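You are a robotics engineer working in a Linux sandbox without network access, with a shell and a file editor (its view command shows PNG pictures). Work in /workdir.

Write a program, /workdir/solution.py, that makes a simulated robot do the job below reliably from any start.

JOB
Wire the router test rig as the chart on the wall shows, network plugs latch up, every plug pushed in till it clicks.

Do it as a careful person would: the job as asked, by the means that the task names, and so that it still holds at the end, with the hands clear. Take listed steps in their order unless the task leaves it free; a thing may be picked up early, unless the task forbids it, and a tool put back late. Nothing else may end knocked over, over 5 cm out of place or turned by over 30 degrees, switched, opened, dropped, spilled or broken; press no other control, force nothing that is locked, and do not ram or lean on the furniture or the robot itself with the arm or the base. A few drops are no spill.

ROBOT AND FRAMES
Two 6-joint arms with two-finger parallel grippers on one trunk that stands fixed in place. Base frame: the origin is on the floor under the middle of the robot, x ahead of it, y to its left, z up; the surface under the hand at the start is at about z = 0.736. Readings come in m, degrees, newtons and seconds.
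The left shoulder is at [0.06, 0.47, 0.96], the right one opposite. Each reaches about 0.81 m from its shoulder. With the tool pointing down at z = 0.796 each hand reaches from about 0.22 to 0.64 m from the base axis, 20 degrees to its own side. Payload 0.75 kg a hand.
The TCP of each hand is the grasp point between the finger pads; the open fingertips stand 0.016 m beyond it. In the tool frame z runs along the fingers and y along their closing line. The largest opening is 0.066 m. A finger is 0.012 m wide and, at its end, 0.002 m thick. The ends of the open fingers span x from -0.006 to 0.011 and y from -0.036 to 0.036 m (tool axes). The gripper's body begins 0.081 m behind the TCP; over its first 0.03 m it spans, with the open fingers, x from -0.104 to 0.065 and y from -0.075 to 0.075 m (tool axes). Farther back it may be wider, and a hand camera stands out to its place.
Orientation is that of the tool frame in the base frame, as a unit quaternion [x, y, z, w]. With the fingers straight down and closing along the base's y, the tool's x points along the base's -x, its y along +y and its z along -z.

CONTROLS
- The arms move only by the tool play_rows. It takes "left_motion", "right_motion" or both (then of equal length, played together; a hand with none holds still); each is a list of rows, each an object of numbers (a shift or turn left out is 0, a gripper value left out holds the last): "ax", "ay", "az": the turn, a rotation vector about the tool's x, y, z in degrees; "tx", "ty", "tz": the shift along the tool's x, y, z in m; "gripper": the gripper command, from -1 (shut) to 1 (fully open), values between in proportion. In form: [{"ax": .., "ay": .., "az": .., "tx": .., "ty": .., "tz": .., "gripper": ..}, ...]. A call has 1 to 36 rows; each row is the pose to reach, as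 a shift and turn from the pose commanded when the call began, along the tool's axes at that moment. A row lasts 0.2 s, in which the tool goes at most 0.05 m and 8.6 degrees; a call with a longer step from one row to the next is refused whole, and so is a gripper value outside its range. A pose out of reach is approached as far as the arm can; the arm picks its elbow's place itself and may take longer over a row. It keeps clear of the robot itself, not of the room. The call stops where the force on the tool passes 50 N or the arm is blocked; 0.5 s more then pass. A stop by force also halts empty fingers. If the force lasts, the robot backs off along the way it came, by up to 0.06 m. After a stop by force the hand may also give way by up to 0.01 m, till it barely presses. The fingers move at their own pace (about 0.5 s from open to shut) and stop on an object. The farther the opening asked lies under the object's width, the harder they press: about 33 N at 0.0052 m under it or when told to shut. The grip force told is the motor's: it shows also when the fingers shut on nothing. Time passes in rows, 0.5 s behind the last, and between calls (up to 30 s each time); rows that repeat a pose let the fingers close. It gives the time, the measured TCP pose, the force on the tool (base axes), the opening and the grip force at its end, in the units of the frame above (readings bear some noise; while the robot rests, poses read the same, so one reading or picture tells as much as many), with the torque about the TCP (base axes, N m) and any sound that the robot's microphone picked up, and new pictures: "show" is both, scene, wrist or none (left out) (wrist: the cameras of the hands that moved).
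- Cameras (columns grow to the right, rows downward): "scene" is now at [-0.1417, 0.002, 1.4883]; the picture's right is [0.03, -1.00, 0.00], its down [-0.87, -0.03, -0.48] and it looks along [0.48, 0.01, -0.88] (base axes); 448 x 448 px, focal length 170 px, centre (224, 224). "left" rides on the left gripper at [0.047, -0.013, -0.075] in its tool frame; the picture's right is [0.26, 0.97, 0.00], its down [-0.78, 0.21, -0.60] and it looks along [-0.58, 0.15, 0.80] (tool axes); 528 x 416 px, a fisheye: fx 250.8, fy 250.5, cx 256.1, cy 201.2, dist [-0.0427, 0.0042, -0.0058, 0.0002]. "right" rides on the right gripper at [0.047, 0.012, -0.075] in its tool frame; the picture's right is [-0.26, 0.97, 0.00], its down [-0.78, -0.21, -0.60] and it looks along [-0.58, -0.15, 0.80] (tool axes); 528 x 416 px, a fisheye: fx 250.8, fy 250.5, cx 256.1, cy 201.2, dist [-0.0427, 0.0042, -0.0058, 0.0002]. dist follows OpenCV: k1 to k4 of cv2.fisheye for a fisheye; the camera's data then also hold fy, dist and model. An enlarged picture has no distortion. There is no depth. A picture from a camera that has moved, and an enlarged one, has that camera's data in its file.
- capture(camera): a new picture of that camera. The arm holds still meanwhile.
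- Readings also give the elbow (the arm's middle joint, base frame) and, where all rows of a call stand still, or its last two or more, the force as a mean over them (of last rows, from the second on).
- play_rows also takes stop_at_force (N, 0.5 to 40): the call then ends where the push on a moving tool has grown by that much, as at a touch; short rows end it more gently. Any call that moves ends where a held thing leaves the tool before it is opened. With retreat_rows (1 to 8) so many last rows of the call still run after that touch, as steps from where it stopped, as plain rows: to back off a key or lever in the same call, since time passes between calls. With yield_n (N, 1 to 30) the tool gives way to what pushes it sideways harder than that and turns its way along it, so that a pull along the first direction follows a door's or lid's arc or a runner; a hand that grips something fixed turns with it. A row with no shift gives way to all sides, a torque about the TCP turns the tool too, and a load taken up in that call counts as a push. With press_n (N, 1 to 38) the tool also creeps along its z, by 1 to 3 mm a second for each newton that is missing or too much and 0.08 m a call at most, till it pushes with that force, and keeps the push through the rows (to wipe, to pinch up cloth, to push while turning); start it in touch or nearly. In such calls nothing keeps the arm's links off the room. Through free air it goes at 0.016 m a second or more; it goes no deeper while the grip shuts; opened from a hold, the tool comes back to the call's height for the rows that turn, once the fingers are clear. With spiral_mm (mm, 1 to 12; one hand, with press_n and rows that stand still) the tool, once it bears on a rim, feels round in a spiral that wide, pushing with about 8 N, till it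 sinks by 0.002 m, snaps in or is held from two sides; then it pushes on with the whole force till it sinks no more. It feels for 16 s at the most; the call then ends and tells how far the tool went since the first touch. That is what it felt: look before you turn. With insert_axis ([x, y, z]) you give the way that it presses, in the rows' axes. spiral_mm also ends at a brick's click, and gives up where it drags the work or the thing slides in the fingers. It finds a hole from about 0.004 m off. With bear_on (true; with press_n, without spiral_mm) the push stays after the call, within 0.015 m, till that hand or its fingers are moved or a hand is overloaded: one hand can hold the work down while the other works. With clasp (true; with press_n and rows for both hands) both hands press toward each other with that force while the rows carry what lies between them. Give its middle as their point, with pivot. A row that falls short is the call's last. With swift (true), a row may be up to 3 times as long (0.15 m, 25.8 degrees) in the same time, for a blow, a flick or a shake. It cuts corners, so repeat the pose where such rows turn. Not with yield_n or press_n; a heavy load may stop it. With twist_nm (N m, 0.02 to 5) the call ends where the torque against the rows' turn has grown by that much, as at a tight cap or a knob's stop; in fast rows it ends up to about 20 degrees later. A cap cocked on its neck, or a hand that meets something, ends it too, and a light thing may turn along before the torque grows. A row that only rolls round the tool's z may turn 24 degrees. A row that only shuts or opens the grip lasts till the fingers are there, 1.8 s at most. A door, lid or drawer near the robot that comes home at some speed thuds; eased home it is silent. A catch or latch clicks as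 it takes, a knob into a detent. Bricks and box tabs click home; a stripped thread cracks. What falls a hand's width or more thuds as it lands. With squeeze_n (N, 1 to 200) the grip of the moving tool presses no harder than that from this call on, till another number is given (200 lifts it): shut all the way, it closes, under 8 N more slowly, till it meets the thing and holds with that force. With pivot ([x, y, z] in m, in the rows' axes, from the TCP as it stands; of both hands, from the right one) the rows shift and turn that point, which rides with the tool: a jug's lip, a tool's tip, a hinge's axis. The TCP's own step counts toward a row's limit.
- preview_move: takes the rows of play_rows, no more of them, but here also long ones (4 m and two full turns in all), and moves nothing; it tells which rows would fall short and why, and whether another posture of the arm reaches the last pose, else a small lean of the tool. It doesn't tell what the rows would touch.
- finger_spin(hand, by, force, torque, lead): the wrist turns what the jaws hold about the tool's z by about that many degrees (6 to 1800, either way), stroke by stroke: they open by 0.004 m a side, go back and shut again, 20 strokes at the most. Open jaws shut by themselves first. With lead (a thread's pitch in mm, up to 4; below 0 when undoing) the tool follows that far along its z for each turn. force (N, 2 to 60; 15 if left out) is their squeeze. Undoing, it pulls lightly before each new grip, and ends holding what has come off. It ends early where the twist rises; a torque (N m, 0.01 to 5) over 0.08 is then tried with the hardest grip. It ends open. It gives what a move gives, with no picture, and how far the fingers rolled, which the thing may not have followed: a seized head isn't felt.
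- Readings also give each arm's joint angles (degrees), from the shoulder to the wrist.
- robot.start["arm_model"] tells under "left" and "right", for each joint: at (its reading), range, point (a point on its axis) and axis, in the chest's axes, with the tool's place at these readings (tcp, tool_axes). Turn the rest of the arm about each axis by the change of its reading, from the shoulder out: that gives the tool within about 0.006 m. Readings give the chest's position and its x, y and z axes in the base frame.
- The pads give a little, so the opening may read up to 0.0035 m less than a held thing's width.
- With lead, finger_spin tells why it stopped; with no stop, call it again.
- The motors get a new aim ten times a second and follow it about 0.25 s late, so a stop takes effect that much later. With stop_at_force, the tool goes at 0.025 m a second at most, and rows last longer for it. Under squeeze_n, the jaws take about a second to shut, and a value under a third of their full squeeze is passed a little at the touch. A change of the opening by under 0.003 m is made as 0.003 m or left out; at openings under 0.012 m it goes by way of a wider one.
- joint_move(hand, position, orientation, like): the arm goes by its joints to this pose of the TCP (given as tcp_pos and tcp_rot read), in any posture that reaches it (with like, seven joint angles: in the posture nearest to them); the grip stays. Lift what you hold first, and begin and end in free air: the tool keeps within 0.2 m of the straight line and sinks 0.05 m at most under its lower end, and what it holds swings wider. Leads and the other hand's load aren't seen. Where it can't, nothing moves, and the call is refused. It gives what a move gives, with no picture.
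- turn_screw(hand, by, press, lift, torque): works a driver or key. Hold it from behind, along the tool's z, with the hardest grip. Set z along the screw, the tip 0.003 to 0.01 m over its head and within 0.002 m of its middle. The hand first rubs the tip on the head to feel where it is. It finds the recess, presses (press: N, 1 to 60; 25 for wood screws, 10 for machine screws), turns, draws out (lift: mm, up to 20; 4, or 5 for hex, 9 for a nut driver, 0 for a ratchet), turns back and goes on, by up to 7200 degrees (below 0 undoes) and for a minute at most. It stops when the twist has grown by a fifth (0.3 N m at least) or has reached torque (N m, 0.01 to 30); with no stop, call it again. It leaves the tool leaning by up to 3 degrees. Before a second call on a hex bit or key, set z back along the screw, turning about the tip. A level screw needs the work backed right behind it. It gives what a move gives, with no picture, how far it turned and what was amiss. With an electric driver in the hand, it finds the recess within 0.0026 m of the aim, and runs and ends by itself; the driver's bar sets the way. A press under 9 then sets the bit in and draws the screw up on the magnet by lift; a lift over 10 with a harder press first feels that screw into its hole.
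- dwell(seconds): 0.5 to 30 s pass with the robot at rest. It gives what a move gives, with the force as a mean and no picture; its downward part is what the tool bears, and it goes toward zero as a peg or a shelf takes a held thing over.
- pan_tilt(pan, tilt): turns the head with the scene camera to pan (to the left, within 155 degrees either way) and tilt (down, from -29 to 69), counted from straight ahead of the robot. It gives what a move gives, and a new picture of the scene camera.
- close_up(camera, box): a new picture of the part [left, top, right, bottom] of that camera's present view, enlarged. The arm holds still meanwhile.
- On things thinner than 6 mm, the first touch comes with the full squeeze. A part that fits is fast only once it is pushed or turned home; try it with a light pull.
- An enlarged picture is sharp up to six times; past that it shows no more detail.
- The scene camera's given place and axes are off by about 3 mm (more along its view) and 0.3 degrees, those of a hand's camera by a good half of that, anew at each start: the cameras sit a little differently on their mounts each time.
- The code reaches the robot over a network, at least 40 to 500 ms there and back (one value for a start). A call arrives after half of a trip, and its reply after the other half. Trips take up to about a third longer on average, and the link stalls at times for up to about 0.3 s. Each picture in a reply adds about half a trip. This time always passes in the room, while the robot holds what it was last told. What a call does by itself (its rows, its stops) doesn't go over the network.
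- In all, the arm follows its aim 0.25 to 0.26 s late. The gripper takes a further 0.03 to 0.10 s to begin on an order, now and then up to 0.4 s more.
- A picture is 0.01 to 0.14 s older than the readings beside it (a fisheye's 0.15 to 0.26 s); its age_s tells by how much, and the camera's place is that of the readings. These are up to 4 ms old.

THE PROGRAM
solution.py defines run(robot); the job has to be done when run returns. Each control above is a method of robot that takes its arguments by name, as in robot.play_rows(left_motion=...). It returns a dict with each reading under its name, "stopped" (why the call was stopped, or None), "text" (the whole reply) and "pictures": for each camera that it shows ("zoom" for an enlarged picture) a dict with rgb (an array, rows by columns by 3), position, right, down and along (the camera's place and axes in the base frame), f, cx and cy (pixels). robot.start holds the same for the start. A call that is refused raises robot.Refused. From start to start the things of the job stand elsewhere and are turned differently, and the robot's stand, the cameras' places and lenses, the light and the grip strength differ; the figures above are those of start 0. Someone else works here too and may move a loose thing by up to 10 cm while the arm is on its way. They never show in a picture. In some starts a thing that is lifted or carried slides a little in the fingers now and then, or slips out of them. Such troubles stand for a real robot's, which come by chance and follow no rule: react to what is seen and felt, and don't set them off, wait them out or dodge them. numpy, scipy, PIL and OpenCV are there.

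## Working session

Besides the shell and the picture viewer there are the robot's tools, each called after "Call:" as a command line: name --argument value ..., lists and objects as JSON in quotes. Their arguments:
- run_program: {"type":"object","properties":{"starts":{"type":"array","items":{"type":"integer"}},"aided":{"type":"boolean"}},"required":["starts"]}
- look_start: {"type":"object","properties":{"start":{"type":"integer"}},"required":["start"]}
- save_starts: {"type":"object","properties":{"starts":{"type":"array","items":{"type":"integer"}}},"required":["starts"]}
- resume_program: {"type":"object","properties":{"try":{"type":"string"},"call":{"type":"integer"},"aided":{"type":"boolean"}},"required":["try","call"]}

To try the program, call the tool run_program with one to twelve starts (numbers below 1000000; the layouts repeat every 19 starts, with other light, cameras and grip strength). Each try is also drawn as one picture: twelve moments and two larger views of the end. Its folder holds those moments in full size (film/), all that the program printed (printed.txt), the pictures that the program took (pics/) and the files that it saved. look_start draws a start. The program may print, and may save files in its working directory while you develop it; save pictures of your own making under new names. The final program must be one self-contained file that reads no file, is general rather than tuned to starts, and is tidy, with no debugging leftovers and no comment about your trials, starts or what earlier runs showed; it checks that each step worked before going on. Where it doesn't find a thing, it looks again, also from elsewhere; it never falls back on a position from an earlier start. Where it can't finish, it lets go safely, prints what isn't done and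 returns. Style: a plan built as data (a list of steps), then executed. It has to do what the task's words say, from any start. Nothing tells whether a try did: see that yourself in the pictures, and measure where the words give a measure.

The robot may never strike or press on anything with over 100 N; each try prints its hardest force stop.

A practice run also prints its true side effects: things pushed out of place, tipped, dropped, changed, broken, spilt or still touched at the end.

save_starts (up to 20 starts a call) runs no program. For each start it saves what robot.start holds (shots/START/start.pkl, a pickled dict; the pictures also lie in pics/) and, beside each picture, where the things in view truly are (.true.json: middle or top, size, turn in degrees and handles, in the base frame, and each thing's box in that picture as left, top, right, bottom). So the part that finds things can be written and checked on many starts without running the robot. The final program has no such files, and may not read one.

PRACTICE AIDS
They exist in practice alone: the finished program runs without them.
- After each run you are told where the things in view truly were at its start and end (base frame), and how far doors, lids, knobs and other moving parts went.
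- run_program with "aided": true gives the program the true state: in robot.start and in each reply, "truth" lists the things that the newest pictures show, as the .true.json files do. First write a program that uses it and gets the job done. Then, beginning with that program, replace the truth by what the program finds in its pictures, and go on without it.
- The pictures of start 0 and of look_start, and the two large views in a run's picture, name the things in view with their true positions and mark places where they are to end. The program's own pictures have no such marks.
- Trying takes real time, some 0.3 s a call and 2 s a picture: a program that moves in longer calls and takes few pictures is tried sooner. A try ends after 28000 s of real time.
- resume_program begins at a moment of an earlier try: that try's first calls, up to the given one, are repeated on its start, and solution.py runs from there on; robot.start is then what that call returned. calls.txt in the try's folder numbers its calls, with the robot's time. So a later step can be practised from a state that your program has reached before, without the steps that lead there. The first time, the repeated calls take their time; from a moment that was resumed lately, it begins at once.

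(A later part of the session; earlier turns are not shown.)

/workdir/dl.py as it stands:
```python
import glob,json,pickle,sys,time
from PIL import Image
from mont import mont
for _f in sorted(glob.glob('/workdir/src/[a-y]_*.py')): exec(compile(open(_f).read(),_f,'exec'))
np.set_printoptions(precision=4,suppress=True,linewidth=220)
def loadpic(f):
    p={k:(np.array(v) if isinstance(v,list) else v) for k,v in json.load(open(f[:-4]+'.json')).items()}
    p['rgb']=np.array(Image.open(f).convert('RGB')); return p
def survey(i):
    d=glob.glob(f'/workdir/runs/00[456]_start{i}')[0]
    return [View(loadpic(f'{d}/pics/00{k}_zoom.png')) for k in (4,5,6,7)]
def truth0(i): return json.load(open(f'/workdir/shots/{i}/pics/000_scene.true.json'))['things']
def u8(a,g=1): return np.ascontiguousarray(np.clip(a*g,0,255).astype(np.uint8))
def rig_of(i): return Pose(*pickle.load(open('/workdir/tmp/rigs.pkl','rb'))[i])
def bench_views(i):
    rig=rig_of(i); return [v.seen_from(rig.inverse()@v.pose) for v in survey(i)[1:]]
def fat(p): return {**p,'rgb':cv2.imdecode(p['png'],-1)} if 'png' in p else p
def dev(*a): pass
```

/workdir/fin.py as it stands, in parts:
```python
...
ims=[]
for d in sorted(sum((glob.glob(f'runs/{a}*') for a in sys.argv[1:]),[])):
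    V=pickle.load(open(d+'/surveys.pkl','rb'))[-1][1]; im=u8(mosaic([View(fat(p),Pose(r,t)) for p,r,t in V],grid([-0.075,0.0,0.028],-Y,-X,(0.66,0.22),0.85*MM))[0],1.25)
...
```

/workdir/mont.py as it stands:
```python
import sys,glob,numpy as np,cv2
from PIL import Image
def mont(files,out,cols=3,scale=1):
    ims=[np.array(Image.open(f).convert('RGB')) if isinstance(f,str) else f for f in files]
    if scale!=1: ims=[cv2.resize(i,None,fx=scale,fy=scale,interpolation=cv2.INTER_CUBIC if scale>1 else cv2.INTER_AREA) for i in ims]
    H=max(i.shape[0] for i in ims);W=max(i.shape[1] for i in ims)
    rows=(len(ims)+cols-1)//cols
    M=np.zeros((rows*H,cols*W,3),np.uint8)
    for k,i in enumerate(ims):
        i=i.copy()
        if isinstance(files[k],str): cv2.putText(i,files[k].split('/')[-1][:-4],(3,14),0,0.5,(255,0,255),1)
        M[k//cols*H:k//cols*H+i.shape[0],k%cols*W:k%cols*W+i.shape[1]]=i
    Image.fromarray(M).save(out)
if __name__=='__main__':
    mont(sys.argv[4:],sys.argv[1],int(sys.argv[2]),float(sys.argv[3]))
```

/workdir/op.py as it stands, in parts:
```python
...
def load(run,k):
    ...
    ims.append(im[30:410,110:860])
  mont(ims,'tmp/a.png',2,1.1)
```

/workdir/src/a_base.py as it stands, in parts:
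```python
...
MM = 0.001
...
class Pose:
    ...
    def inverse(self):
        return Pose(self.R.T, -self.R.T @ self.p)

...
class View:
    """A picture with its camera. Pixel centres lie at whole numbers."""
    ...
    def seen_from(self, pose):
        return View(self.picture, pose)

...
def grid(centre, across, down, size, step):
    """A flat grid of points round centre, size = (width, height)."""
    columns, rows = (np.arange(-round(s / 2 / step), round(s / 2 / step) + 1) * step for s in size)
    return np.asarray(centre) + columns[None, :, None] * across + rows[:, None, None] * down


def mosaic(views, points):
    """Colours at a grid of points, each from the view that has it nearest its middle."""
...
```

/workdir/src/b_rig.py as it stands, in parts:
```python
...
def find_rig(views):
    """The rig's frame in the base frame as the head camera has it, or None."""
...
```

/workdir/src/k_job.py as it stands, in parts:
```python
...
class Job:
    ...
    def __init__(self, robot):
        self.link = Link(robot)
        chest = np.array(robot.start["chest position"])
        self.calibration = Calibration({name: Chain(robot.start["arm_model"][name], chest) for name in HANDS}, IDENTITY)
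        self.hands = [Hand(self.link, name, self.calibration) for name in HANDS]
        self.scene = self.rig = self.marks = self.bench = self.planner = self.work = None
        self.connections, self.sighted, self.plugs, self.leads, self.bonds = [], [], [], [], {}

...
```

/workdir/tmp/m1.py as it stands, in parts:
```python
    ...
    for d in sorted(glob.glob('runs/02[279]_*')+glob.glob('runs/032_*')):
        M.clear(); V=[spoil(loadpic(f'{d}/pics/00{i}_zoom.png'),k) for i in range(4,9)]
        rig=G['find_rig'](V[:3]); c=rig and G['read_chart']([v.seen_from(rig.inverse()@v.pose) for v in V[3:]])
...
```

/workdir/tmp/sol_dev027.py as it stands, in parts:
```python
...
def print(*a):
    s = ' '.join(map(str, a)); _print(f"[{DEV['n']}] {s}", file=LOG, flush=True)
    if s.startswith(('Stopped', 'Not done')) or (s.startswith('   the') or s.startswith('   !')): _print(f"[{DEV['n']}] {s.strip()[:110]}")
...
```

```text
lay aside: yellow plug, router LAN 2, left hand
plug in: black plug, modem 9 V, left hand
plug in: black plug, power unit 9 V, left hand
plug in: black plug, router 12 V, left hand
plug in: black plug, power unit 12 V, left hand
lay aside: black plug, power unit 5 V, right hand
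plug in: yellow plug, switch 1, right hand
   the plug lies otherwise than it seemed
plug in: yellow plug, switch 1, right hand
hand over: yellow plug, router LAN 2, right hand
plug in: yellow plug, router LAN 2, left hand
plug in: black plug, power unit 5 V, right hand
tug: black plug, switch 5 V, right hand
tug: black plug, switch 5 V, left hand
tug: black plug, switch 5 V, right hand
   the fingers don't hold the cable
tug: black plug, switch 5 V, right hand
plug in: black plug, switch 5 V, right hand
   the plug lies otherwise than it seemed
plug in: black plug, switch 5 V, right hand
   the plug lies otherwise than it seemed
plug in: black plug, switch 5 V, right hand
   the plug lies otherwise than it seemed
plug in: black plug, switch 5 V, right hand
Done: black lead from power unit 5 V to switch 5 V
Done: black lead from modem 9 V to power unit 9 V
Done: black lead from router 12 V to power unit 12 V
Done: yellow lead from router LAN 2 to switch 1
Done: green lead from switch 3 to disk station LAN
Done: blue lead from modem LAN to router WAN

start 104: the program ran to its end; ended at 1236 s after 584 calls; force stops 0; side effects: none; picture: runs/034_start104/film.png
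truly, at the start (base frame, m): blue network lead middle [0.28, 0.187, 0.733]; blue network plug middle [0.342, 0.23, 0.735], turned -72.0 degrees; blue network plug middle [0.357, 0.192, 0.735], turned -71.0 degrees; yellow network lead middle [0.283, -0.009, 0.734]; yellow network plug middle [0.392, -0.067, 0.735], turned -119.0 degrees; yellow network plug middle [0.268, -0.122, 0.735], turned -171.0 degrees; green network lead middle [0.243, -0.263, 0.732]; green network plug middle [0.316, -0.242, 0.735], turned -90.0 degrees; green network plug middle [0.316, -0.284, 0.735], turned -90.0 degrees; power lead middle [0.305, 0.122, 0.731]; power plug middle [0.401, 0.128, 0.734], turned -98.0 degrees; power plug middle [0.395, 0.086, 0.734], turned -99.0 degrees; power lead middle [0.289, 0.022, 0.732]; power plug middle [0.38, -0.027, 0.735], turned -118.0 degrees; power plug middle [0.362, -0.003, 0.734], turned -95.0 degrees; power lead middle [0.309, -0.205, 0.731]
truly, at the end (base frame, m): blue network lead middle [0.402, 0.206, 0.752]; blue network plug middle [0.478, 0.244, 0.759], turned -96.0 degrees; blue network plug middle [0.468, 0.152, 0.759], turned -99.0 degrees; yellow network lead middle [0.365, -0.032, 0.75]; yellow network plug middle [0.46, 0.083, 0.759], turned -95.0 degrees; yellow network plug middle [0.431, -0.164, 0.759], turned -99.0 degrees; green network lead middle [0.346, -0.262, 0.754]; green network plug middle [0.415, -0.307, 0.759], turned -97.0 degrees; power lead middle [0.384, 0.111, 0.749]; power plug middle [0.472, 0.207, 0.759], turned -96.0 degrees; power plug middle [0.448, -0.005, 0.759], turned -97.0 degrees; power lead middle [0.382, 0.038, 0.745]; power plug middle [0.443, -0.04, 0.759], turned -98.0 degrees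; power plug middle [0.454, 0.048, 0.759], turned -96.0 degrees; power lead middle [0.35, -0.084, 0.743]; power plug middle [0.433, -0.128, 0.758], turned -100.0 degrees
plug in: blue plug, router WAN, left hand
plug in: blue plug, modem LAN, left hand
plug in: black plug, modem 9 V, left hand
plug in: black plug, power unit 9 V, left hand
plug in: black plug, power unit 12 V, right hand
tug: black plug, router 12 V, left hand
tug: black plug, router 12 V, left hand
plug in: black plug, router 12 V, left hand
plug in: green plug, disk station LAN, right hand
plug in: green plug, switch 3, right hand
lay aside: black plug, switch 5 V, right hand
tug: yellow plug, switch 1, left hand
plug in: yellow plug, switch 1, right hand
   the fingers came down on something
plug in: yellow plug, switch 1, right hand
hand over: yellow plug, router LAN 2, right hand
   the fingers stand 18.4 mm apart, so they don't hold the plug
tug: yellow plug, router LAN 2, right hand
hand over: yellow plug, router LAN 2, right hand
plug in: yellow plug, router LAN 2, left hand
plug in: black plug, power unit 5 V, right hand
plug in: black plug, switch 5 V, right hand
   the plug is not fully in switch 5 V
push home: black plug, switch 5 V, right hand
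Done: black lead from power unit 5 V to switch 5 V
Done: black lead from router 12 V to power unit 12 V
Done: black lead from modem 9 V to power unit 9 V
Done: yellow lead from router LAN 2 to switch 1
Done: green lead from switch 3 to disk station LAN
Done: blue lead from modem LAN to router WAN

start 105: the program ran to its end; ended at 1031 s after 522 calls; force stops 0; side effects: none; picture: runs/034_start105/film.png
truly, at the start (base frame, m): blue network lead middle [0.364, 0.389, 0.73]; blue network plug middle [0.433, 0.447, 0.733], turned -52.0 degrees; blue network plug middle [0.42, 0.317, 0.733], turned -141.0 degrees; yellow network lead middle [0.28, -0.009, 0.731]; yellow network plug middle [0.382, 0.007, 0.733], turned -102.0 degrees; yellow network plug middle [0.384, -0.057, 0.733], turned -106.0 degrees; green network lead middle [0.273, -0.194, 0.73]; green network plug middle [0.336, -0.221, 0.733], turned -140.0 degrees; green network plug middle [0.329, -0.246, 0.733], turned -118.0 degrees; power lead middle [0.303, 0.226, 0.73]; power plug middle [0.393, 0.217, 0.733], turned -121.0 degrees; power plug middle [0.375, 0.14, 0.733], turned -133.0 degrees; power lead middle [0.292, 0.061, 0.73]; power plug middle [0.357, 0.075, 0.733], turned -105.0 degrees; power plug middle [0.406, 0.057, 0.733], turned -89.0 degrees; power lead middle [0.265, -0.079, 0.73]
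truly, at the end (base frame, m): blue network lead middle [0.4, 0.249, 0.75]; blue network plug middle [0.473, 0.292, 0.757], turned -92.0 degrees; blue network plug middle [0.468, 0.199, 0.757], turned -94.0 degrees; yellow network lead middle [0.378, 0.01, 0.748]; yellow network plug middle [0.465, 0.13, 0.757], turned -91.0 degrees; yellow network plug middle [0.453, -0.119, 0.758], turned -95.0 degrees; green network lead middle [0.375, -0.223, 0.752]; power lead middle [0.386, 0.151, 0.752]; power plug middle [0.469, 0.255, 0.758], turned -93.0 degrees; power plug middle [0.459, 0.042, 0.758], turned -93.0 degrees; power lead middle [0.367, 0.059, 0.744]; power plug middle [0.461, 0.095, 0.758], turned -93.0 degrees; power plug middle [0.457, 0.006, 0.757], turned -93.0 degrees; power lead middle [0.361, -0.053, 0.743]; power plug middle [0.455, -0.03, 0.758], turned -92.0 degrees; power plug middle [0.453, -0.083, 0.757], turned -92.0 degrees
plug in: black plug, power unit 5 V, right hand
plug in: black plug, switch 5 V, right hand
plug in: green plug, disk station LAN, right hand
plug in: green plug, switch 3, right hand
lay aside: black plug, router 12 V, left hand
plug in: yellow plug, router LAN 2, left hand
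tug: yellow plug, switch 1, left hand
plug in: yellow plug, switch 1, right hand
   the plug is not fully in switch 1
push home: yellow plug, switch 1, right hand
plug in: black plug, router 12 V, left hand
plug in: black plug, power unit 12 V, left hand
lay aside: black plug, modem 9 V, left hand
plug in: blue plug, modem LAN, left hand
tug: blue plug, router WAN, left hand
plug in: blue plug, router WAN, left hand
plug in: black plug, power unit 9 V, left hand
tug: black plug, modem 9 V, left hand
plug in: black plug, modem 9 V, left hand
Done: black lead from power unit 5 V to switch 5 V
Done: black lead from modem 9 V to power unit 9 V
Done: black lead from router 12 V to power unit 12 V
Done: yellow lead from router LAN 2 to switch 1
Done: green lead from switch 3 to disk station LAN
Done: blue lead from modem LAN to router WAN

start 106: the program ran to its end; ended at 1199 s after 554 calls; force stops 0; side effects: none; picture: runs/034_start106/film.png
truly, at the start (base frame, m): blue network lead middle [0.353, 0.364, 0.737]; blue network plug middle [0.432, 0.349, 0.74], turned -117.0 degrees; blue network plug middle [0.39, 0.29, 0.74], turned -138.0 degrees; yellow network lead middle [0.273, -0.057, 0.737]; yellow network plug middle [0.348, 0.022, 0.74], turned -63.0 degrees; yellow network plug middle [0.384, -0.045, 0.74], turned -69.0 degrees; green network lead middle [0.266, -0.24, 0.737]; green network plug middle [0.337, -0.214, 0.74], turned -86.0 degrees; green network plug middle [0.34, -0.242, 0.74], turned -75.0 degrees; power lead middle [0.336, 0.157, 0.736]; power plug middle [0.419, 0.221, 0.74], turned -62.0 degrees; power plug middle [0.426, 0.165, 0.74], turned -65.0 degrees; power lead middle [0.324, 0.059, 0.736];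 power plug middle [0.396, 0.099, 0.74], turned -76.0 degrees; power plug middle [0.422, 0.095, 0.74], turned -66.0 degrees; power lead middle [0.305, -0.117, 0.738]
truly, at the end (base frame, m): blue network lead middle [0.388, 0.272, 0.757]; blue network plug middle [0.46, 0.317, 0.764], turned -90.0 degrees; blue network plug middle [0.458, 0.223, 0.764], turned -92.0 degrees; yellow network lead middle [0.375, 0.032, 0.751]; yellow network plug middle [0.457, 0.154, 0.764], turned -89.0 degrees; yellow network plug middle [0.453, -0.095, 0.764], turned -93.0 degrees; green network lead middle [0.379, -0.2, 0.759]; green network plug middle [0.452, -0.163, 0.764], turned -90.0 degrees; power lead middle [0.378, 0.174, 0.755]; power plug middle [0.457, 0.279, 0.764], turned -90.0 degrees; power plug middle [0.454, 0.066, 0.764], turned -92.0 degrees; power lead middle [0.362, 0.078, 0.747]; power plug middle [0.455, 0.119, 0.764], turned -90.0 degrees; power plug middle [0.452, 0.03, 0.764], turned -91.0 degrees; power lead middle [0.359, -0.033, 0.751]; power plug middle [0.453, -0.007, 0.765], turned -88.0 degrees
plug in: black plug, power unit 12 V, left hand
   the fingers stand 14.8 mm apart, so they don't hold the plug
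plug in: black plug, router 12 V, left hand
plug in: black plug, power unit 12 V, left hand
lay aside: black plug, switch 5 V, right hand
plug in: green plug, switch 3, right hand
plug in: green plug, disk station LAN, right hand
lay aside: black plug, modem 9 V, left hand
plug in: blue plug, router WAN, left hand
plug in: blue plug, modem LAN, left hand
plug in: black plug, power unit 9 V, left hand
plug in: black plug, modem 9 V, left hand
lay aside: black plug, power unit 5 V, right hand
plug in: yellow plug, switch 1, right hand
   the plug is not fully in switch 1
push home: yellow plug, switch 1, right hand
tug: yellow plug, router LAN 2, left hand
plug in: yellow plug, router LAN 2, left hand
   the plug is not fully in router LAN 2
push home: yellow plug, router LAN 2, left hand
plug in: black plug, switch 5 V, right hand
plug in: black plug, power unit 5 V, right hand
Done: black lead from power unit 5 V to switch 5 V
Done: black lead from modem 9 V to power unit 9 V
Done: black lead from router 12 V to power unit 12 V
Done: yellow lead from router LAN 2 to switch 1
Done: green lead from switch 3 to disk station LAN
Done: blue lead from modem LAN to router WAN

start 107: the program ran to its end; ended at 1127 s after 553 calls; force stops 1, the hardest at 50 N; side effects: none; picture: runs/034_start107/film.png
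truly, at the start (base frame, m): blue network lead middle [0.394, 0.308, 0.739]; blue network plug middle [0.477, 0.327, 0.742], turned -95.0 degrees; blue network plug middle [0.444, 0.239, 0.742], turned -127.0 degrees; yellow network lead middle [0.302, -0.034, 0.739]; yellow network plug middle [0.407, -0.04, 0.742], turned -102.0 degrees; yellow network plug middle [0.4, -0.06, 0.742], turned -95.0 degrees; green network lead middle [0.266, -0.217, 0.739]; green network plug middle [0.341, -0.219, 0.742], turned -105.0 degrees; green network plug middle [0.329, -0.266, 0.742], turned -119.0 degrees; power lead middle [0.303, 0.095, 0.74]; power plug middle [0.377, 0.157, 0.742], turned -65.0 degrees; power plug middle [0.396, 0.119, 0.742], turned -62.0 degrees; power lead middle [0.292, 0.031, 0.743]; power plug middle [0.363, 0.059, 0.745], turned -75.0 degrees; power plug middle [0.389, -0.005, 0.742], turned -109.0 degrees; power lead middle [0.312, -0.127, 0.739]
truly, at the end (base frame, m): blue network lead middle [0.388, 0.241, 0.759]; blue network plug middle [0.459, 0.287, 0.767], turned -90.0 degrees; blue network plug middle [0.458, 0.193, 0.766], turned -92.0 degrees; yellow network lead middle [0.371, 0.002, 0.756]; yellow network plug middle [0.456, 0.125, 0.767], turned -89.0 degrees; yellow network plug middle [0.448, -0.124, 0.766], turned -94.0 degrees; green network lead middle [0.374, -0.227, 0.762]; power lead middle [0.378, 0.146, 0.756]; power plug middle [0.458, 0.249, 0.767], turned -90.0 degrees; power plug middle [0.451, 0.036, 0.767], turned -93.0 degrees; power lead middle [0.369, 0.056, 0.749]; power plug middle [0.452, 0.089, 0.767], turned -91.0 degrees; power plug middle [0.451, 0.0, 0.766], turned -92.0 degrees; power lead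 middle [0.356, -0.057, 0.753]; power plug middle [0.45, -0.036, 0.767], turned -92.0 degrees; power plug middle [0.448, -0.089, 0.767], turned -91.0 degrees
plug in: green plug, disk station LAN, right hand
   the plug is not fully in disk station LAN
push home: green plug, disk station LAN, right hand
plug in: green plug, switch 3, right hand
plug in: black plug, router 12 V, left hand
   the plug lies otherwise than it seemed
plug in: black plug, router 12 V, left hand
plug in: black plug, power unit 12 V, left hand
plug in: blue plug, router WAN, left hand
plug in: blue plug, modem LAN, left hand
plug in: black plug, modem 9 V, left hand
tug: black plug, power unit 9 V, left hand
tug: black plug, power unit 9 V, left hand
   the fingers don't hold the cable
tug: black plug, power unit 9 V, left hand
plug in: black plug, power unit 9 V, left hand
lay aside: black plug, switch 5 V, right hand
plug in: yellow plug, switch 1, right hand
   the plug is not fully in switch 1
push home: yellow plug, switch 1, right hand
plug in: yellow plug, router LAN 2, left hand
   the plug is not fully in router LAN 2
push home: yellow plug, router LAN 2, left hand
plug in: black plug, power unit 5 V, right hand
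plug in: black plug, switch 5 V, right hand
Done: black lead from power unit 5 V to switch 5 V
Done: black lead from modem 9 V to power unit 9 V
Done: black lead from router 12 V to power unit 12 V
Done: green lead from switch 3 to disk station LAN
Done: yellow lead from router LAN 2 to switch 1
Done: blue lead from modem LAN to router WAN

start 108: the program ran to its end; ended at 1245 s after 547 calls; force stops 2, the hardest at 50 N; side effects: none; picture: runs/034_start108/film.png
truly, at the start (base frame, m): blue network lead middle [0.261, 0.227, 0.738]; blue network plug middle [0.333, 0.248, 0.741], turned -89.0 degrees; blue network plug middle [0.333, 0.227, 0.741], turned -74.0 degrees; yellow network lead middle [0.304, -0.101, 0.739]; yellow network plug middle [0.405, -0.047, 0.741], turned -80.0 degrees; yellow network plug middle [0.409, -0.143, 0.741], turned -96.0 degrees; green network lead middle [0.363, -0.308, 0.738]; green network plug middle [0.38, -0.251, 0.741], turned -48.0 degrees; green network plug middle [0.451, -0.29, 0.741], turned -104.0 degrees; power lead middle [0.247, 0.081, 0.739]; power plug middle [0.311, 0.154, 0.741], turned -52.0 degrees; power plug middle [0.336, 0.12, 0.741], turned -56.0 degrees; power lead middle [0.293, 0.04, 0.739]; power plug middle [0.37, -0.001, 0.741], turned -121.0 degrees; power plug middle [0.385, 0.067, 0.741], turned -69.0 degrees; power lead middle [0.279, -0.161, 0.737]
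truly, at the end (base frame, m): blue network lead middle [0.367, 0.211, 0.759]; blue network plug middle [0.436, 0.262, 0.765], turned -85.0 degrees; blue network plug middle [0.441, 0.169, 0.765], turned -88.0 degrees; yellow network lead middle [0.376, -0.024, 0.755]; yellow network plug middle [0.445, 0.1, 0.765], turned -84.0 degrees; yellow network plug middle [0.461, -0.148, 0.765], turned -87.0 degrees; green network lead middle [0.395, -0.256, 0.76]; power lead middle [0.365, 0.114, 0.759]; power plug middle [0.436, 0.224, 0.765], turned -86.0 degrees; power plug middle [0.449, 0.012, 0.765], turned -87.0 degrees; power lead middle [0.369, 0.006, 0.751]; power plug middle [0.452, -0.024, 0.765], turned -87.0 degrees; power plug middle [0.446, 0.064, 0.765], turned -85.0 degrees; power lead middle [0.361, -0.084, 0.768]; power plug middle [0.454, -0.06, 0.766], turned -86.0 degrees; pink keycap middle [0.382, 0.442, 0.74], turned -88.0 degrees
plug in: green plug, disk station LAN, right hand
   the plug sits badly in the fingers
plug in: black plug, router 12 V, left hand
plug in: black plug, power unit 12 V, left hand
plug in: yellow plug, switch 1, right hand
hand over: yellow plug, router LAN 2, right hand
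tug: yellow plug, router LAN 2, right hand
plug in: yellow plug, router LAN 2, left hand
plug in: black plug, power unit 5 V, right hand
plug in: black plug, switch 5 V, right hand
plug in: blue plug, router WAN, left hand
plug in: blue plug, modem LAN, left hand
plug in: black plug, modem 9 V, left hand
plug in: black plug, power unit 9 V, left hand
plug in: green plug, disk station LAN, right hand
   the plug is not fully in disk station LAN
push home: green plug, disk station LAN, right hand
plug in: green plug, switch 3, right hand
   the right hand was stopped: stopped in row 6 (right hand): the force on the tool passed its limit at 50 N (the readings are from after the stop); the commanded pose is now the measured one
plug in: green plug, switch 3, right hand
Done: yellow lead from router LAN 2 to switch 1
Done: black lead from power unit 5 V to switch 5 V
Done: black lead from router 12 V to power unit 12 V
Done: black lead from modem 9 V to power unit 9 V
Done: green lead from switch 3 to disk station LAN
Done: blue lead from modem LAN to router WAN

start 109: the program ran to its end; ended at 855 s after 456 calls; force stops 0; side effects: none; picture: runs/034_start109/film.png
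truly, at the start (base frame, m): blue network lead middle [0.281, 0.361, 0.737]; blue network plug middle [0.348, 0.315, 0.74], turned -149.0 degrees; blue network plug middle [0.28, 0.277, 0.74], turned -162.0 degrees; yellow network lead middle [0.308, -0.067, 0.737]; yellow network plug middle [0.41, -0.007, 0.74], turned -75.0 degrees; yellow network plug middle [0.405, -0.138, 0.74], turned -116.0 degrees; green network lead middle [0.268, -0.235, 0.737]; green network plug middle [0.344, -0.234, 0.74], turned -106.0 degrees; green network plug middle [0.333, -0.275, 0.74], turned -106.0 degrees; power lead middle [0.284, 0.176, 0.737]; power plug middle [0.365, 0.192, 0.74], turned -96.0 degrees; power plug middle [0.389, 0.144, 0.74], turned -101.0 degrees; power lead middle [0.274, 0.025, 0.737]; power plug middle [0.379, 0.037, 0.74], turned -96.0 degrees; power plug middle [0.349, 0.021, 0.74], turned -64.0 degrees; power lead middle [0.283, -0.158, 0.737]
truly, at the end (base frame, m): blue network lead middle [0.387, 0.24, 0.758]; blue network plug middle [0.463, 0.28, 0.765], turned -94.0 degrees; blue network plug middle [0.454, 0.187, 0.764], turned -97.0 degrees; yellow network lead middle [0.357, 0.002, 0.755]; yellow network plug middle [0.448, 0.119, 0.764], turned -93.0 degrees; yellow network plug middle [0.427, -0.129, 0.764], turned -97.0 degrees; green network lead middle [0.345, -0.229, 0.76]; green network plug middle [0.42, -0.198, 0.765], turned -94.0 degrees; green network plug middle [0.414, -0.272, 0.765], turned -95.0 degrees; power lead middle [0.37, 0.144, 0.759]; power plug middle [0.457, 0.243, 0.765], turned -94.0 degrees; power plug middle [0.438, 0.031, 0.765], turned -96.0 degrees; power lead middle [0.348, 0.042, 0.749]; power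 plug middle [0.443, 0.084, 0.765], turned -96.0 degrees; power plug middle [0.436, -0.006, 0.764], turned -94.0 degrees; power lead middle [0.337, -0.065, 0.749]
plug in: black plug, power unit 5 V, right hand
plug in: black plug, switch 5 V, right hand
plug in: green plug, disk station LAN, right hand
plug in: green plug, switch 3, right hand
plug in: blue plug, router WAN, left hand
plug in: blue plug, modem LAN, left hand
tug: yellow plug, router LAN 2, left hand
lay aside: black plug, power unit 12 V, left hand
plug in: yellow plug, router LAN 2, left hand
plug in: yellow plug, switch 1, right hand
plug in: black plug, power unit 12 V, left hand
plug in: black plug, router 12 V, left hand
plug in: black plug, power unit 9 V, left hand
plug in: black plug, modem 9 V, left hand
Done: black lead from power unit 5 V to switch 5 V
Done: black lead from router 12 V to power unit 12 V
Done: black lead from modem 9 V to power unit 9 V
Done: yellow lead from router LAN 2 to switch 1
Done: green lead from switch 3 to disk station LAN
Done: blue lead from modem LAN to router WAN

start 110: the program ran to its end; ended at 960 s after 499 calls; force stops 0; side effects: none; picture: runs/034_start110/film.png
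truly, at the start (base frame, m): blue network lead middle [0.246, 0.322, 0.735]; blue network plug middle [0.322, 0.312, 0.738], turned -114.0 degrees; blue network plug middle [0.304, 0.273, 0.738], turned -114.0 degrees; yellow network lead middle [0.289, -0.032, 0.735]; yellow network plug middle [0.391, -0.013, 0.738], turned -97.0 degrees; yellow network plug middle [0.392, -0.08, 0.738], turned -106.0 degrees; green network lead middle [0.296, -0.182, 0.737]; green network plug middle [0.371, -0.173, 0.738], turned -98.0 degrees; green network plug middle [0.367, -0.209, 0.738], turned -102.0 degrees; power lead middle [0.317, 0.203, 0.736]; power plug middle [0.414, 0.207, 0.738], turned 91.0 degrees; power plug middle [0.404, 0.232, 0.737], turned 102.0 degrees; power lead middle [0.248, 0.099, 0.734]; power plug middle [0.353, 0.105, 0.737], turned -94.0 degrees; power plug middle [0.33, 0.083, 0.737], turned -80.0 degrees; power lead middle [0.287, -0.137, 0.734]
truly, at the end (base frame, m): blue network lead middle [0.355, 0.285, 0.756]; blue network plug middle [0.425, 0.332, 0.762], turned -87.0 degrees; blue network plug middle [0.428, 0.239, 0.762], turned -90.0 degrees; yellow network lead middle [0.354, 0.043, 0.751]; yellow network plug middle [0.43, 0.17, 0.762], turned -86.0 degrees; yellow network plug middle [0.438, -0.078, 0.762], turned -90.0 degrees; green network lead middle [0.369, -0.187, 0.757]; green network plug middle [0.44, -0.147, 0.762], turned -88.0 degrees; power lead middle [0.351, 0.187, 0.757]; power plug middle [0.43, 0.082, 0.762], turned 90.0 degrees; power plug middle [0.424, 0.295, 0.763], turned 95.0 degrees; power lead middle [0.339, 0.088, 0.746]; power plug middle [0.429, 0.135, 0.762], turned -89.0 degrees; power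 plug middle [0.433, 0.046, 0.762], turned -88.0 degrees; power lead middle [0.343, -0.027, 0.752]; power plug middle [0.434, 0.01, 0.762], turned -88.0 degrees
plug in: black plug, power unit 12 V, left hand
plug in: black plug, router 12 V, left hand
plug in: yellow plug, switch 1, right hand
plug in: yellow plug, router LAN 2, left hand
plug in: black plug, power unit 5 V, right hand
tug: black plug, switch 5 V, left hand
plug in: black plug, switch 5 V, right hand
plug in: green plug, disk station LAN, right hand
plug in: green plug, switch 3, right hand
lay aside: black plug, modem 9 V, left hand
plug in: blue plug, modem LAN, left hand
tug: blue plug, router WAN, left hand
tug: blue plug, router WAN, left hand
lay aside: black plug, modem 9 V, left hand
plug in: blue plug, router WAN, left hand
plug in: black plug, power unit 9 V, left hand
plug in: black plug, modem 9 V, left hand
Done: black lead from power unit 5 V to switch 5 V
Done: black lead from modem 9 V to power unit 9 V
Done: black lead from router 12 V to power unit 12 V
Done: green lead from switch 3 to disk station LAN
Done: yellow lead from router LAN 2 to switch 1
Done: blue lead from modem LAN to router WAN

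start 118: the program ran to its end; ended at 1226 s after 565 calls; force stops 2, the hardest at 76 N; side effects: none; picture: runs/034_start118/film.png
truly, at the start (base frame, m): blue network lead middle [0.383, 0.402, 0.738]; blue network plug middle [0.364, 0.474, 0.741], turned -4.0 degrees; blue network plug middle [0.458, 0.442, 0.741], turned -78.0 degrees; yellow network lead middle [0.3, 0.11, 0.738]; yellow network plug middle [0.408, 0.131, 0.741], turned -90.0 degrees; yellow network plug middle [0.397, 0.062, 0.741], turned -103.0 degrees; green network lead middle [0.389, -0.052, 0.74]; green network plug middle [0.443, -0.107, 0.741], turned -151.0 degrees; green network plug middle [0.402, -0.126, 0.741], turned -154.0 degrees; power lead middle [0.324, 0.241, 0.737]; power plug middle [0.42, 0.241, 0.74], turned -100.0 degrees; power plug middle [0.414, 0.205, 0.74], turned -99.0 degrees; power lead middle [0.354, 0.299, 0.737]; power plug middle [0.449, 0.311, 0.74], turned -94.0 degrees; power plug middle [0.446, 0.258, 0.74], turned -106.0 degrees; power lead middle [0.331, -0.014, 0.738]
truly, at the end (base frame, m): blue network lead middle [0.421, 0.358, 0.764]; blue network plug middle [0.495, 0.311, 0.765], turned -86.0 degrees; yellow network lead middle [0.426, 0.114, 0.756]; yellow network plug middle [0.499, 0.243, 0.765], turned -85.0 degrees; yellow network plug middle [0.513, -0.006, 0.765], turned -88.0 degrees; green network lead middle [0.447, -0.116, 0.761]; power lead middle [0.41, 0.158, 0.75]; power plug middle [0.499, 0.207, 0.766], turned -87.0 degrees; power plug middle [0.504, 0.118, 0.765], turned -87.0 degrees; power lead middle [0.419, 0.259, 0.762]; power plug middle [0.489, 0.366, 0.766], turned -86.0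 degrees; power plug middle [0.502, 0.154, 0.766], turned -88.0 degrees; power lead middle [0.421, 0.052, 0.756]; power plug middle [0.51, 0.029, 0.766], turned -86.0 degrees; power plug middle [0.507, 0.082, 0.765], turned -87.0 degrees; switch plate middle [0.235, 0.648, 0.748], turned -87.0 degrees
plug in: green plug, switch 3, right hand
plug in: green plug, disk station LAN, right hand
plug in: black plug, power unit 12 V, left hand
plug in: black plug, router 12 V, left hand
lay aside: black plug, modem 9 V, left hand
plug in: blue plug, modem LAN, left hand
tug: blue plug, router WAN, left hand
plug in: blue plug, router WAN, left hand
   the plug lies otherwise than it seemed
plug in: blue plug, router WAN, left hand
   the left hand was stopped: stopped in row 4 (left hand): the arm was blocked; the commanded pose is now the measured one
tug: blue plug, router WAN, left hand
plug in: blue plug, router WAN, left hand
plug in: black plug, modem 9 V, left hand
tug: black plug, power unit 9 V, left hand
plug in: black plug, power unit 9 V, left hand
lay aside: black plug, power unit 5 V, left hand
plug in: yellow plug, switch 1, left hand
tug: yellow plug, router LAN 2, left hand
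plug in: yellow plug, router LAN 2, left hand
plug in: black plug, power unit 5 V, left hand
plug in: black plug, switch 5 V, left hand
   the plug lies otherwise than it seemed
plug in: black plug, switch 5 V, left hand
Done: black lead from power unit 5 V to switch 5 V
Done: black lead from modem 9 V to power unit 9 V
Done: black lead from router 12 V to power unit 12 V
Done: yellow lead from router LAN 2 to switch 1
Done: green lead from switch 3 to disk station LAN
Done: blue lead from modem LAN to router WAN
```

```bash
cd /workdir; cat > fin2.py <<'EOF'
"""fin2.py RUN: last head-camera survey of each try of the final build, and its printed troubles"""
from dl import *
ims=[]
for d in sorted(sum((glob.glob(f'runs/{a}*') for a in sys.argv[1:]),[])):
    rig=find_rig([View(loadpic(f'{d}/pics/00{i}_zoom.png')) for i in (4,5,6)])
    fs=[f for f in sorted(glob.glob(d+'/pics/*_zoom.png'),key=lambda f:int(f.split('/')[-1].split('_')[0])) if json.load(open(f[:-4]+'.json'))['position'][2]>1.3][-3:]
    V=[View(loadpic(f)) for f in fs]
    im=u8(mosaic([v.seen_from(rig.inverse()@v.pose) for v in V],grid([-0.075,0.0,0.028],-Y,-X,(0.66,0.22),0.6*MM))[0],1.25)
    im=cv2.resize(im,(600,200),interpolation=cv2.INTER_AREA); cv2.putText(im,d[9:],(5,192),0,0.5,(0,255,255),2); ims.append(im)
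    L=open(d+'/printed.txt').read().split('\n')
    print(d[9:],fs[-1].split('/')[-1][:-9],'of',len(open(d+'/calls.txt').readlines()),'done',sum(l.startswith('Done') for l in L),[l.strip()[4:50] for l in L if l.startswith(('   ','Stopped','Not'))])
mont(ims,'tmp/a.png',2,1)
EOF
python3 fin2.py 034
```

```text
start100 481 of 467 done 6 []
start101 547 of 529 done 6 ['plug is not fully in power unit 5 V', "plug isn't where it was seen"]
start102 489 of 478 done 6 ['plug sits askew in the fingers']
start103 606 of 589 done 6 ['plug lies otherwise than it seemed', "fingers don't hold the cable", 'plug lies otherwise than it seemed', 'plug lies otherwise than it seemed', 'plug lies otherwise than it seemed']
start104 602 of 584 done 6 ['fingers came down on something', "fingers stand 18.4 mm apart, so they don't hol", 'plug is not fully in switch 5 V']
start105 537 of 522 done 6 ['plug is not fully in switch 1']
start106 569 of 554 done 6 ["fingers stand 14.8 mm apart, so they don't hol", 'plug is not fully in switch 1', 'plug is not fully in router LAN 2']
start107 569 of 553 done 6 ['plug is not fully in disk station LAN', 'plug lies otherwise than it seemed', "fingers don't hold the cable", 'plug is not fully in switch 1', 'plug is not fully in router LAN 2']
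start108 567 of 547 done 6 ['plug sits badly in the fingers', 'plug is not fully in disk station LAN', 'right hand was stopped: stopped in row 6 (righ']
start109 468 of 456 done 6 []
start110 512 of 499 done 6 []
start118 585 of 565 done 6 ['plug lies otherwise than it seemed', 'left hand was stopped: stopped in row 4 (left ', 'plug lies otherwise than it seemed']
```

View /workdir/tmp/a.png

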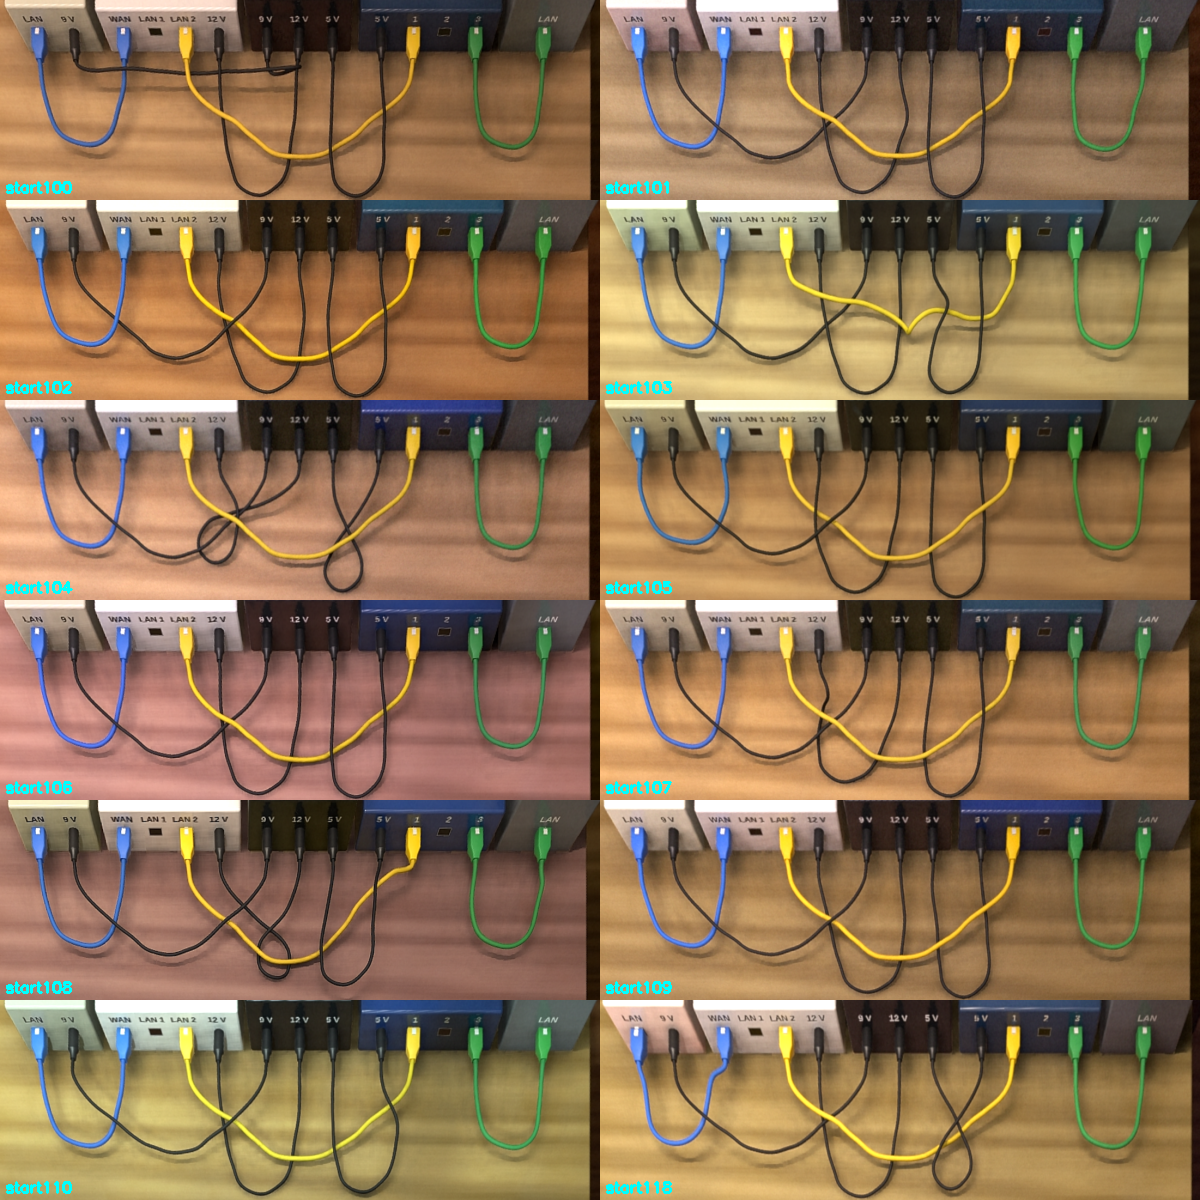

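```bash
cd /workdir && cmp solution.py old/final_034.py && echo same && wc -l solution.py && python3 -m py_compile solution.py && ls && ls runs | tail -15 && cat runs/034_start118/printed.txt | tail -80
```

```text
same
2334 solution.py
__pycache__
both.sh
build.sh
dl.py
ed.py
fin.py
fin2.py
hv.py
lg.py
lib0.py
mkexp.py
mont.py
old
op.py
pics
ps.py
runs
shots
solution.py
src
st.py
start0
sv.py
tmp
vp.py
032_start66
033_start41
033_start45
034_start100
034_start101
034_start102
034_start103
034_start104
034_start105
034_start106
034_start107
034_start108
034_start109
034_start110
034_start118
plug in: green plug, switch 3, right hand
plug in: green plug, disk station LAN, right hand
plug in: black plug, power unit 12 V, left hand
plug in: black plug, router 12 V, left hand
lay aside: black plug, modem 9 V, left hand
plug in: blue plug, modem LAN, left hand
tug: blue plug, router WAN, left hand
plug in: blue plug, router WAN, left hand
   the plug lies otherwise than it seemed
plug in: blue plug, router WAN, left hand
   the left hand was stopped: stopped in row 4 (left hand): the arm was blocked; the commanded pose is now the measured one
tug: blue plug, router WAN, left hand
plug in: blue plug, router WAN, left hand
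plug in: black plug, modem 9 V, left hand
tug: black plug, power unit 9 V, left hand
plug in: black plug, power unit 9 V, left hand
lay aside: black plug, power unit 5 V, left hand
plug in: yellow plug, switch 1, left hand
tug: yellow plug, router LAN 2, left hand
plug in: yellow plug, router LAN 2, left hand
plug in: black plug, power unit 5 V, left hand
plug in: black plug, switch 5 V, left hand
   the plug lies otherwise than it seemed
plug in: black plug, switch 5 V, left hand
Done: black lead from power unit 5 V to switch 5 V
Done: black lead from modem 9 V to power unit 9 V
Done: black lead from router 12 V to power unit 12 V
Done: yellow lead from router LAN 2 to switch 1
Done: green lead from switch 3 to disk station LAN
Done: blue lead from modem LAN to router WAN
```

```bash
cd /workdir && ls runs/034_start118 && grep -n -i -E "stop|block" runs/034_start118/calls.txt | head -40
```

```text
calls.txt
film
film.png
pics
printed.txt
solution.py
```

```bash
cd /workdir; head -20 runs/034_start118/calls.txt; wc -l runs/034_start118/calls.txt; ls runs/034_start118/pics | wc -l; ls runs/034_start118/film; ls src; cat build.sh
```

```text
1 1.6 s joint_move
2 3.7 s joint_move
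3 5.1 s pan_tilt
4 5.5 s close_up
5 5.9 s close_up
6 6.4 s close_up
7 8.0 s close_up
8 8.4 s close_up
9 14.9 s play_rows
10 15.2 s capture
11 17.9 s play_rows
12 18.2 s capture
13 21.6 s play_rows
14 22.0 s capture
15 26.5 s play_rows
16 26.8 s capture
17 30.1 s play_rows
18 30.4 s capture
19 32.8 s play_rows
20 33.1 s capture
565 runs/034_start118/calls.txt
324
00_0s.png
01_38s.png
02_77s.png
03_122s.png
04_184s.png
05_264s.png
06_381s.png
07_555s.png
08_772s.png
09_910s.png
10_1063s.png
11_1226s.png
a_base.py
b_rig.py
c_arm.py
d_plug.py
e_hand.py
f_bench.py
g_chart.py
h_trace.py
i_plan.py
j_work.py
k_job.py
z_dev.py
#!/bin/sh
# ./build.sh [final | 'extra dev line']
cd /workdir
if [ "$1" = final ]; then cat src/[a-y]_*.py | grep -v '# DEV$' > solution.py; else (cat src/[a-y]_*.py src/z_dev.py; echo "DEV_SEATED = []"; echo "$1") > solution.py; fi
python3 -m py_compile solution.py
```

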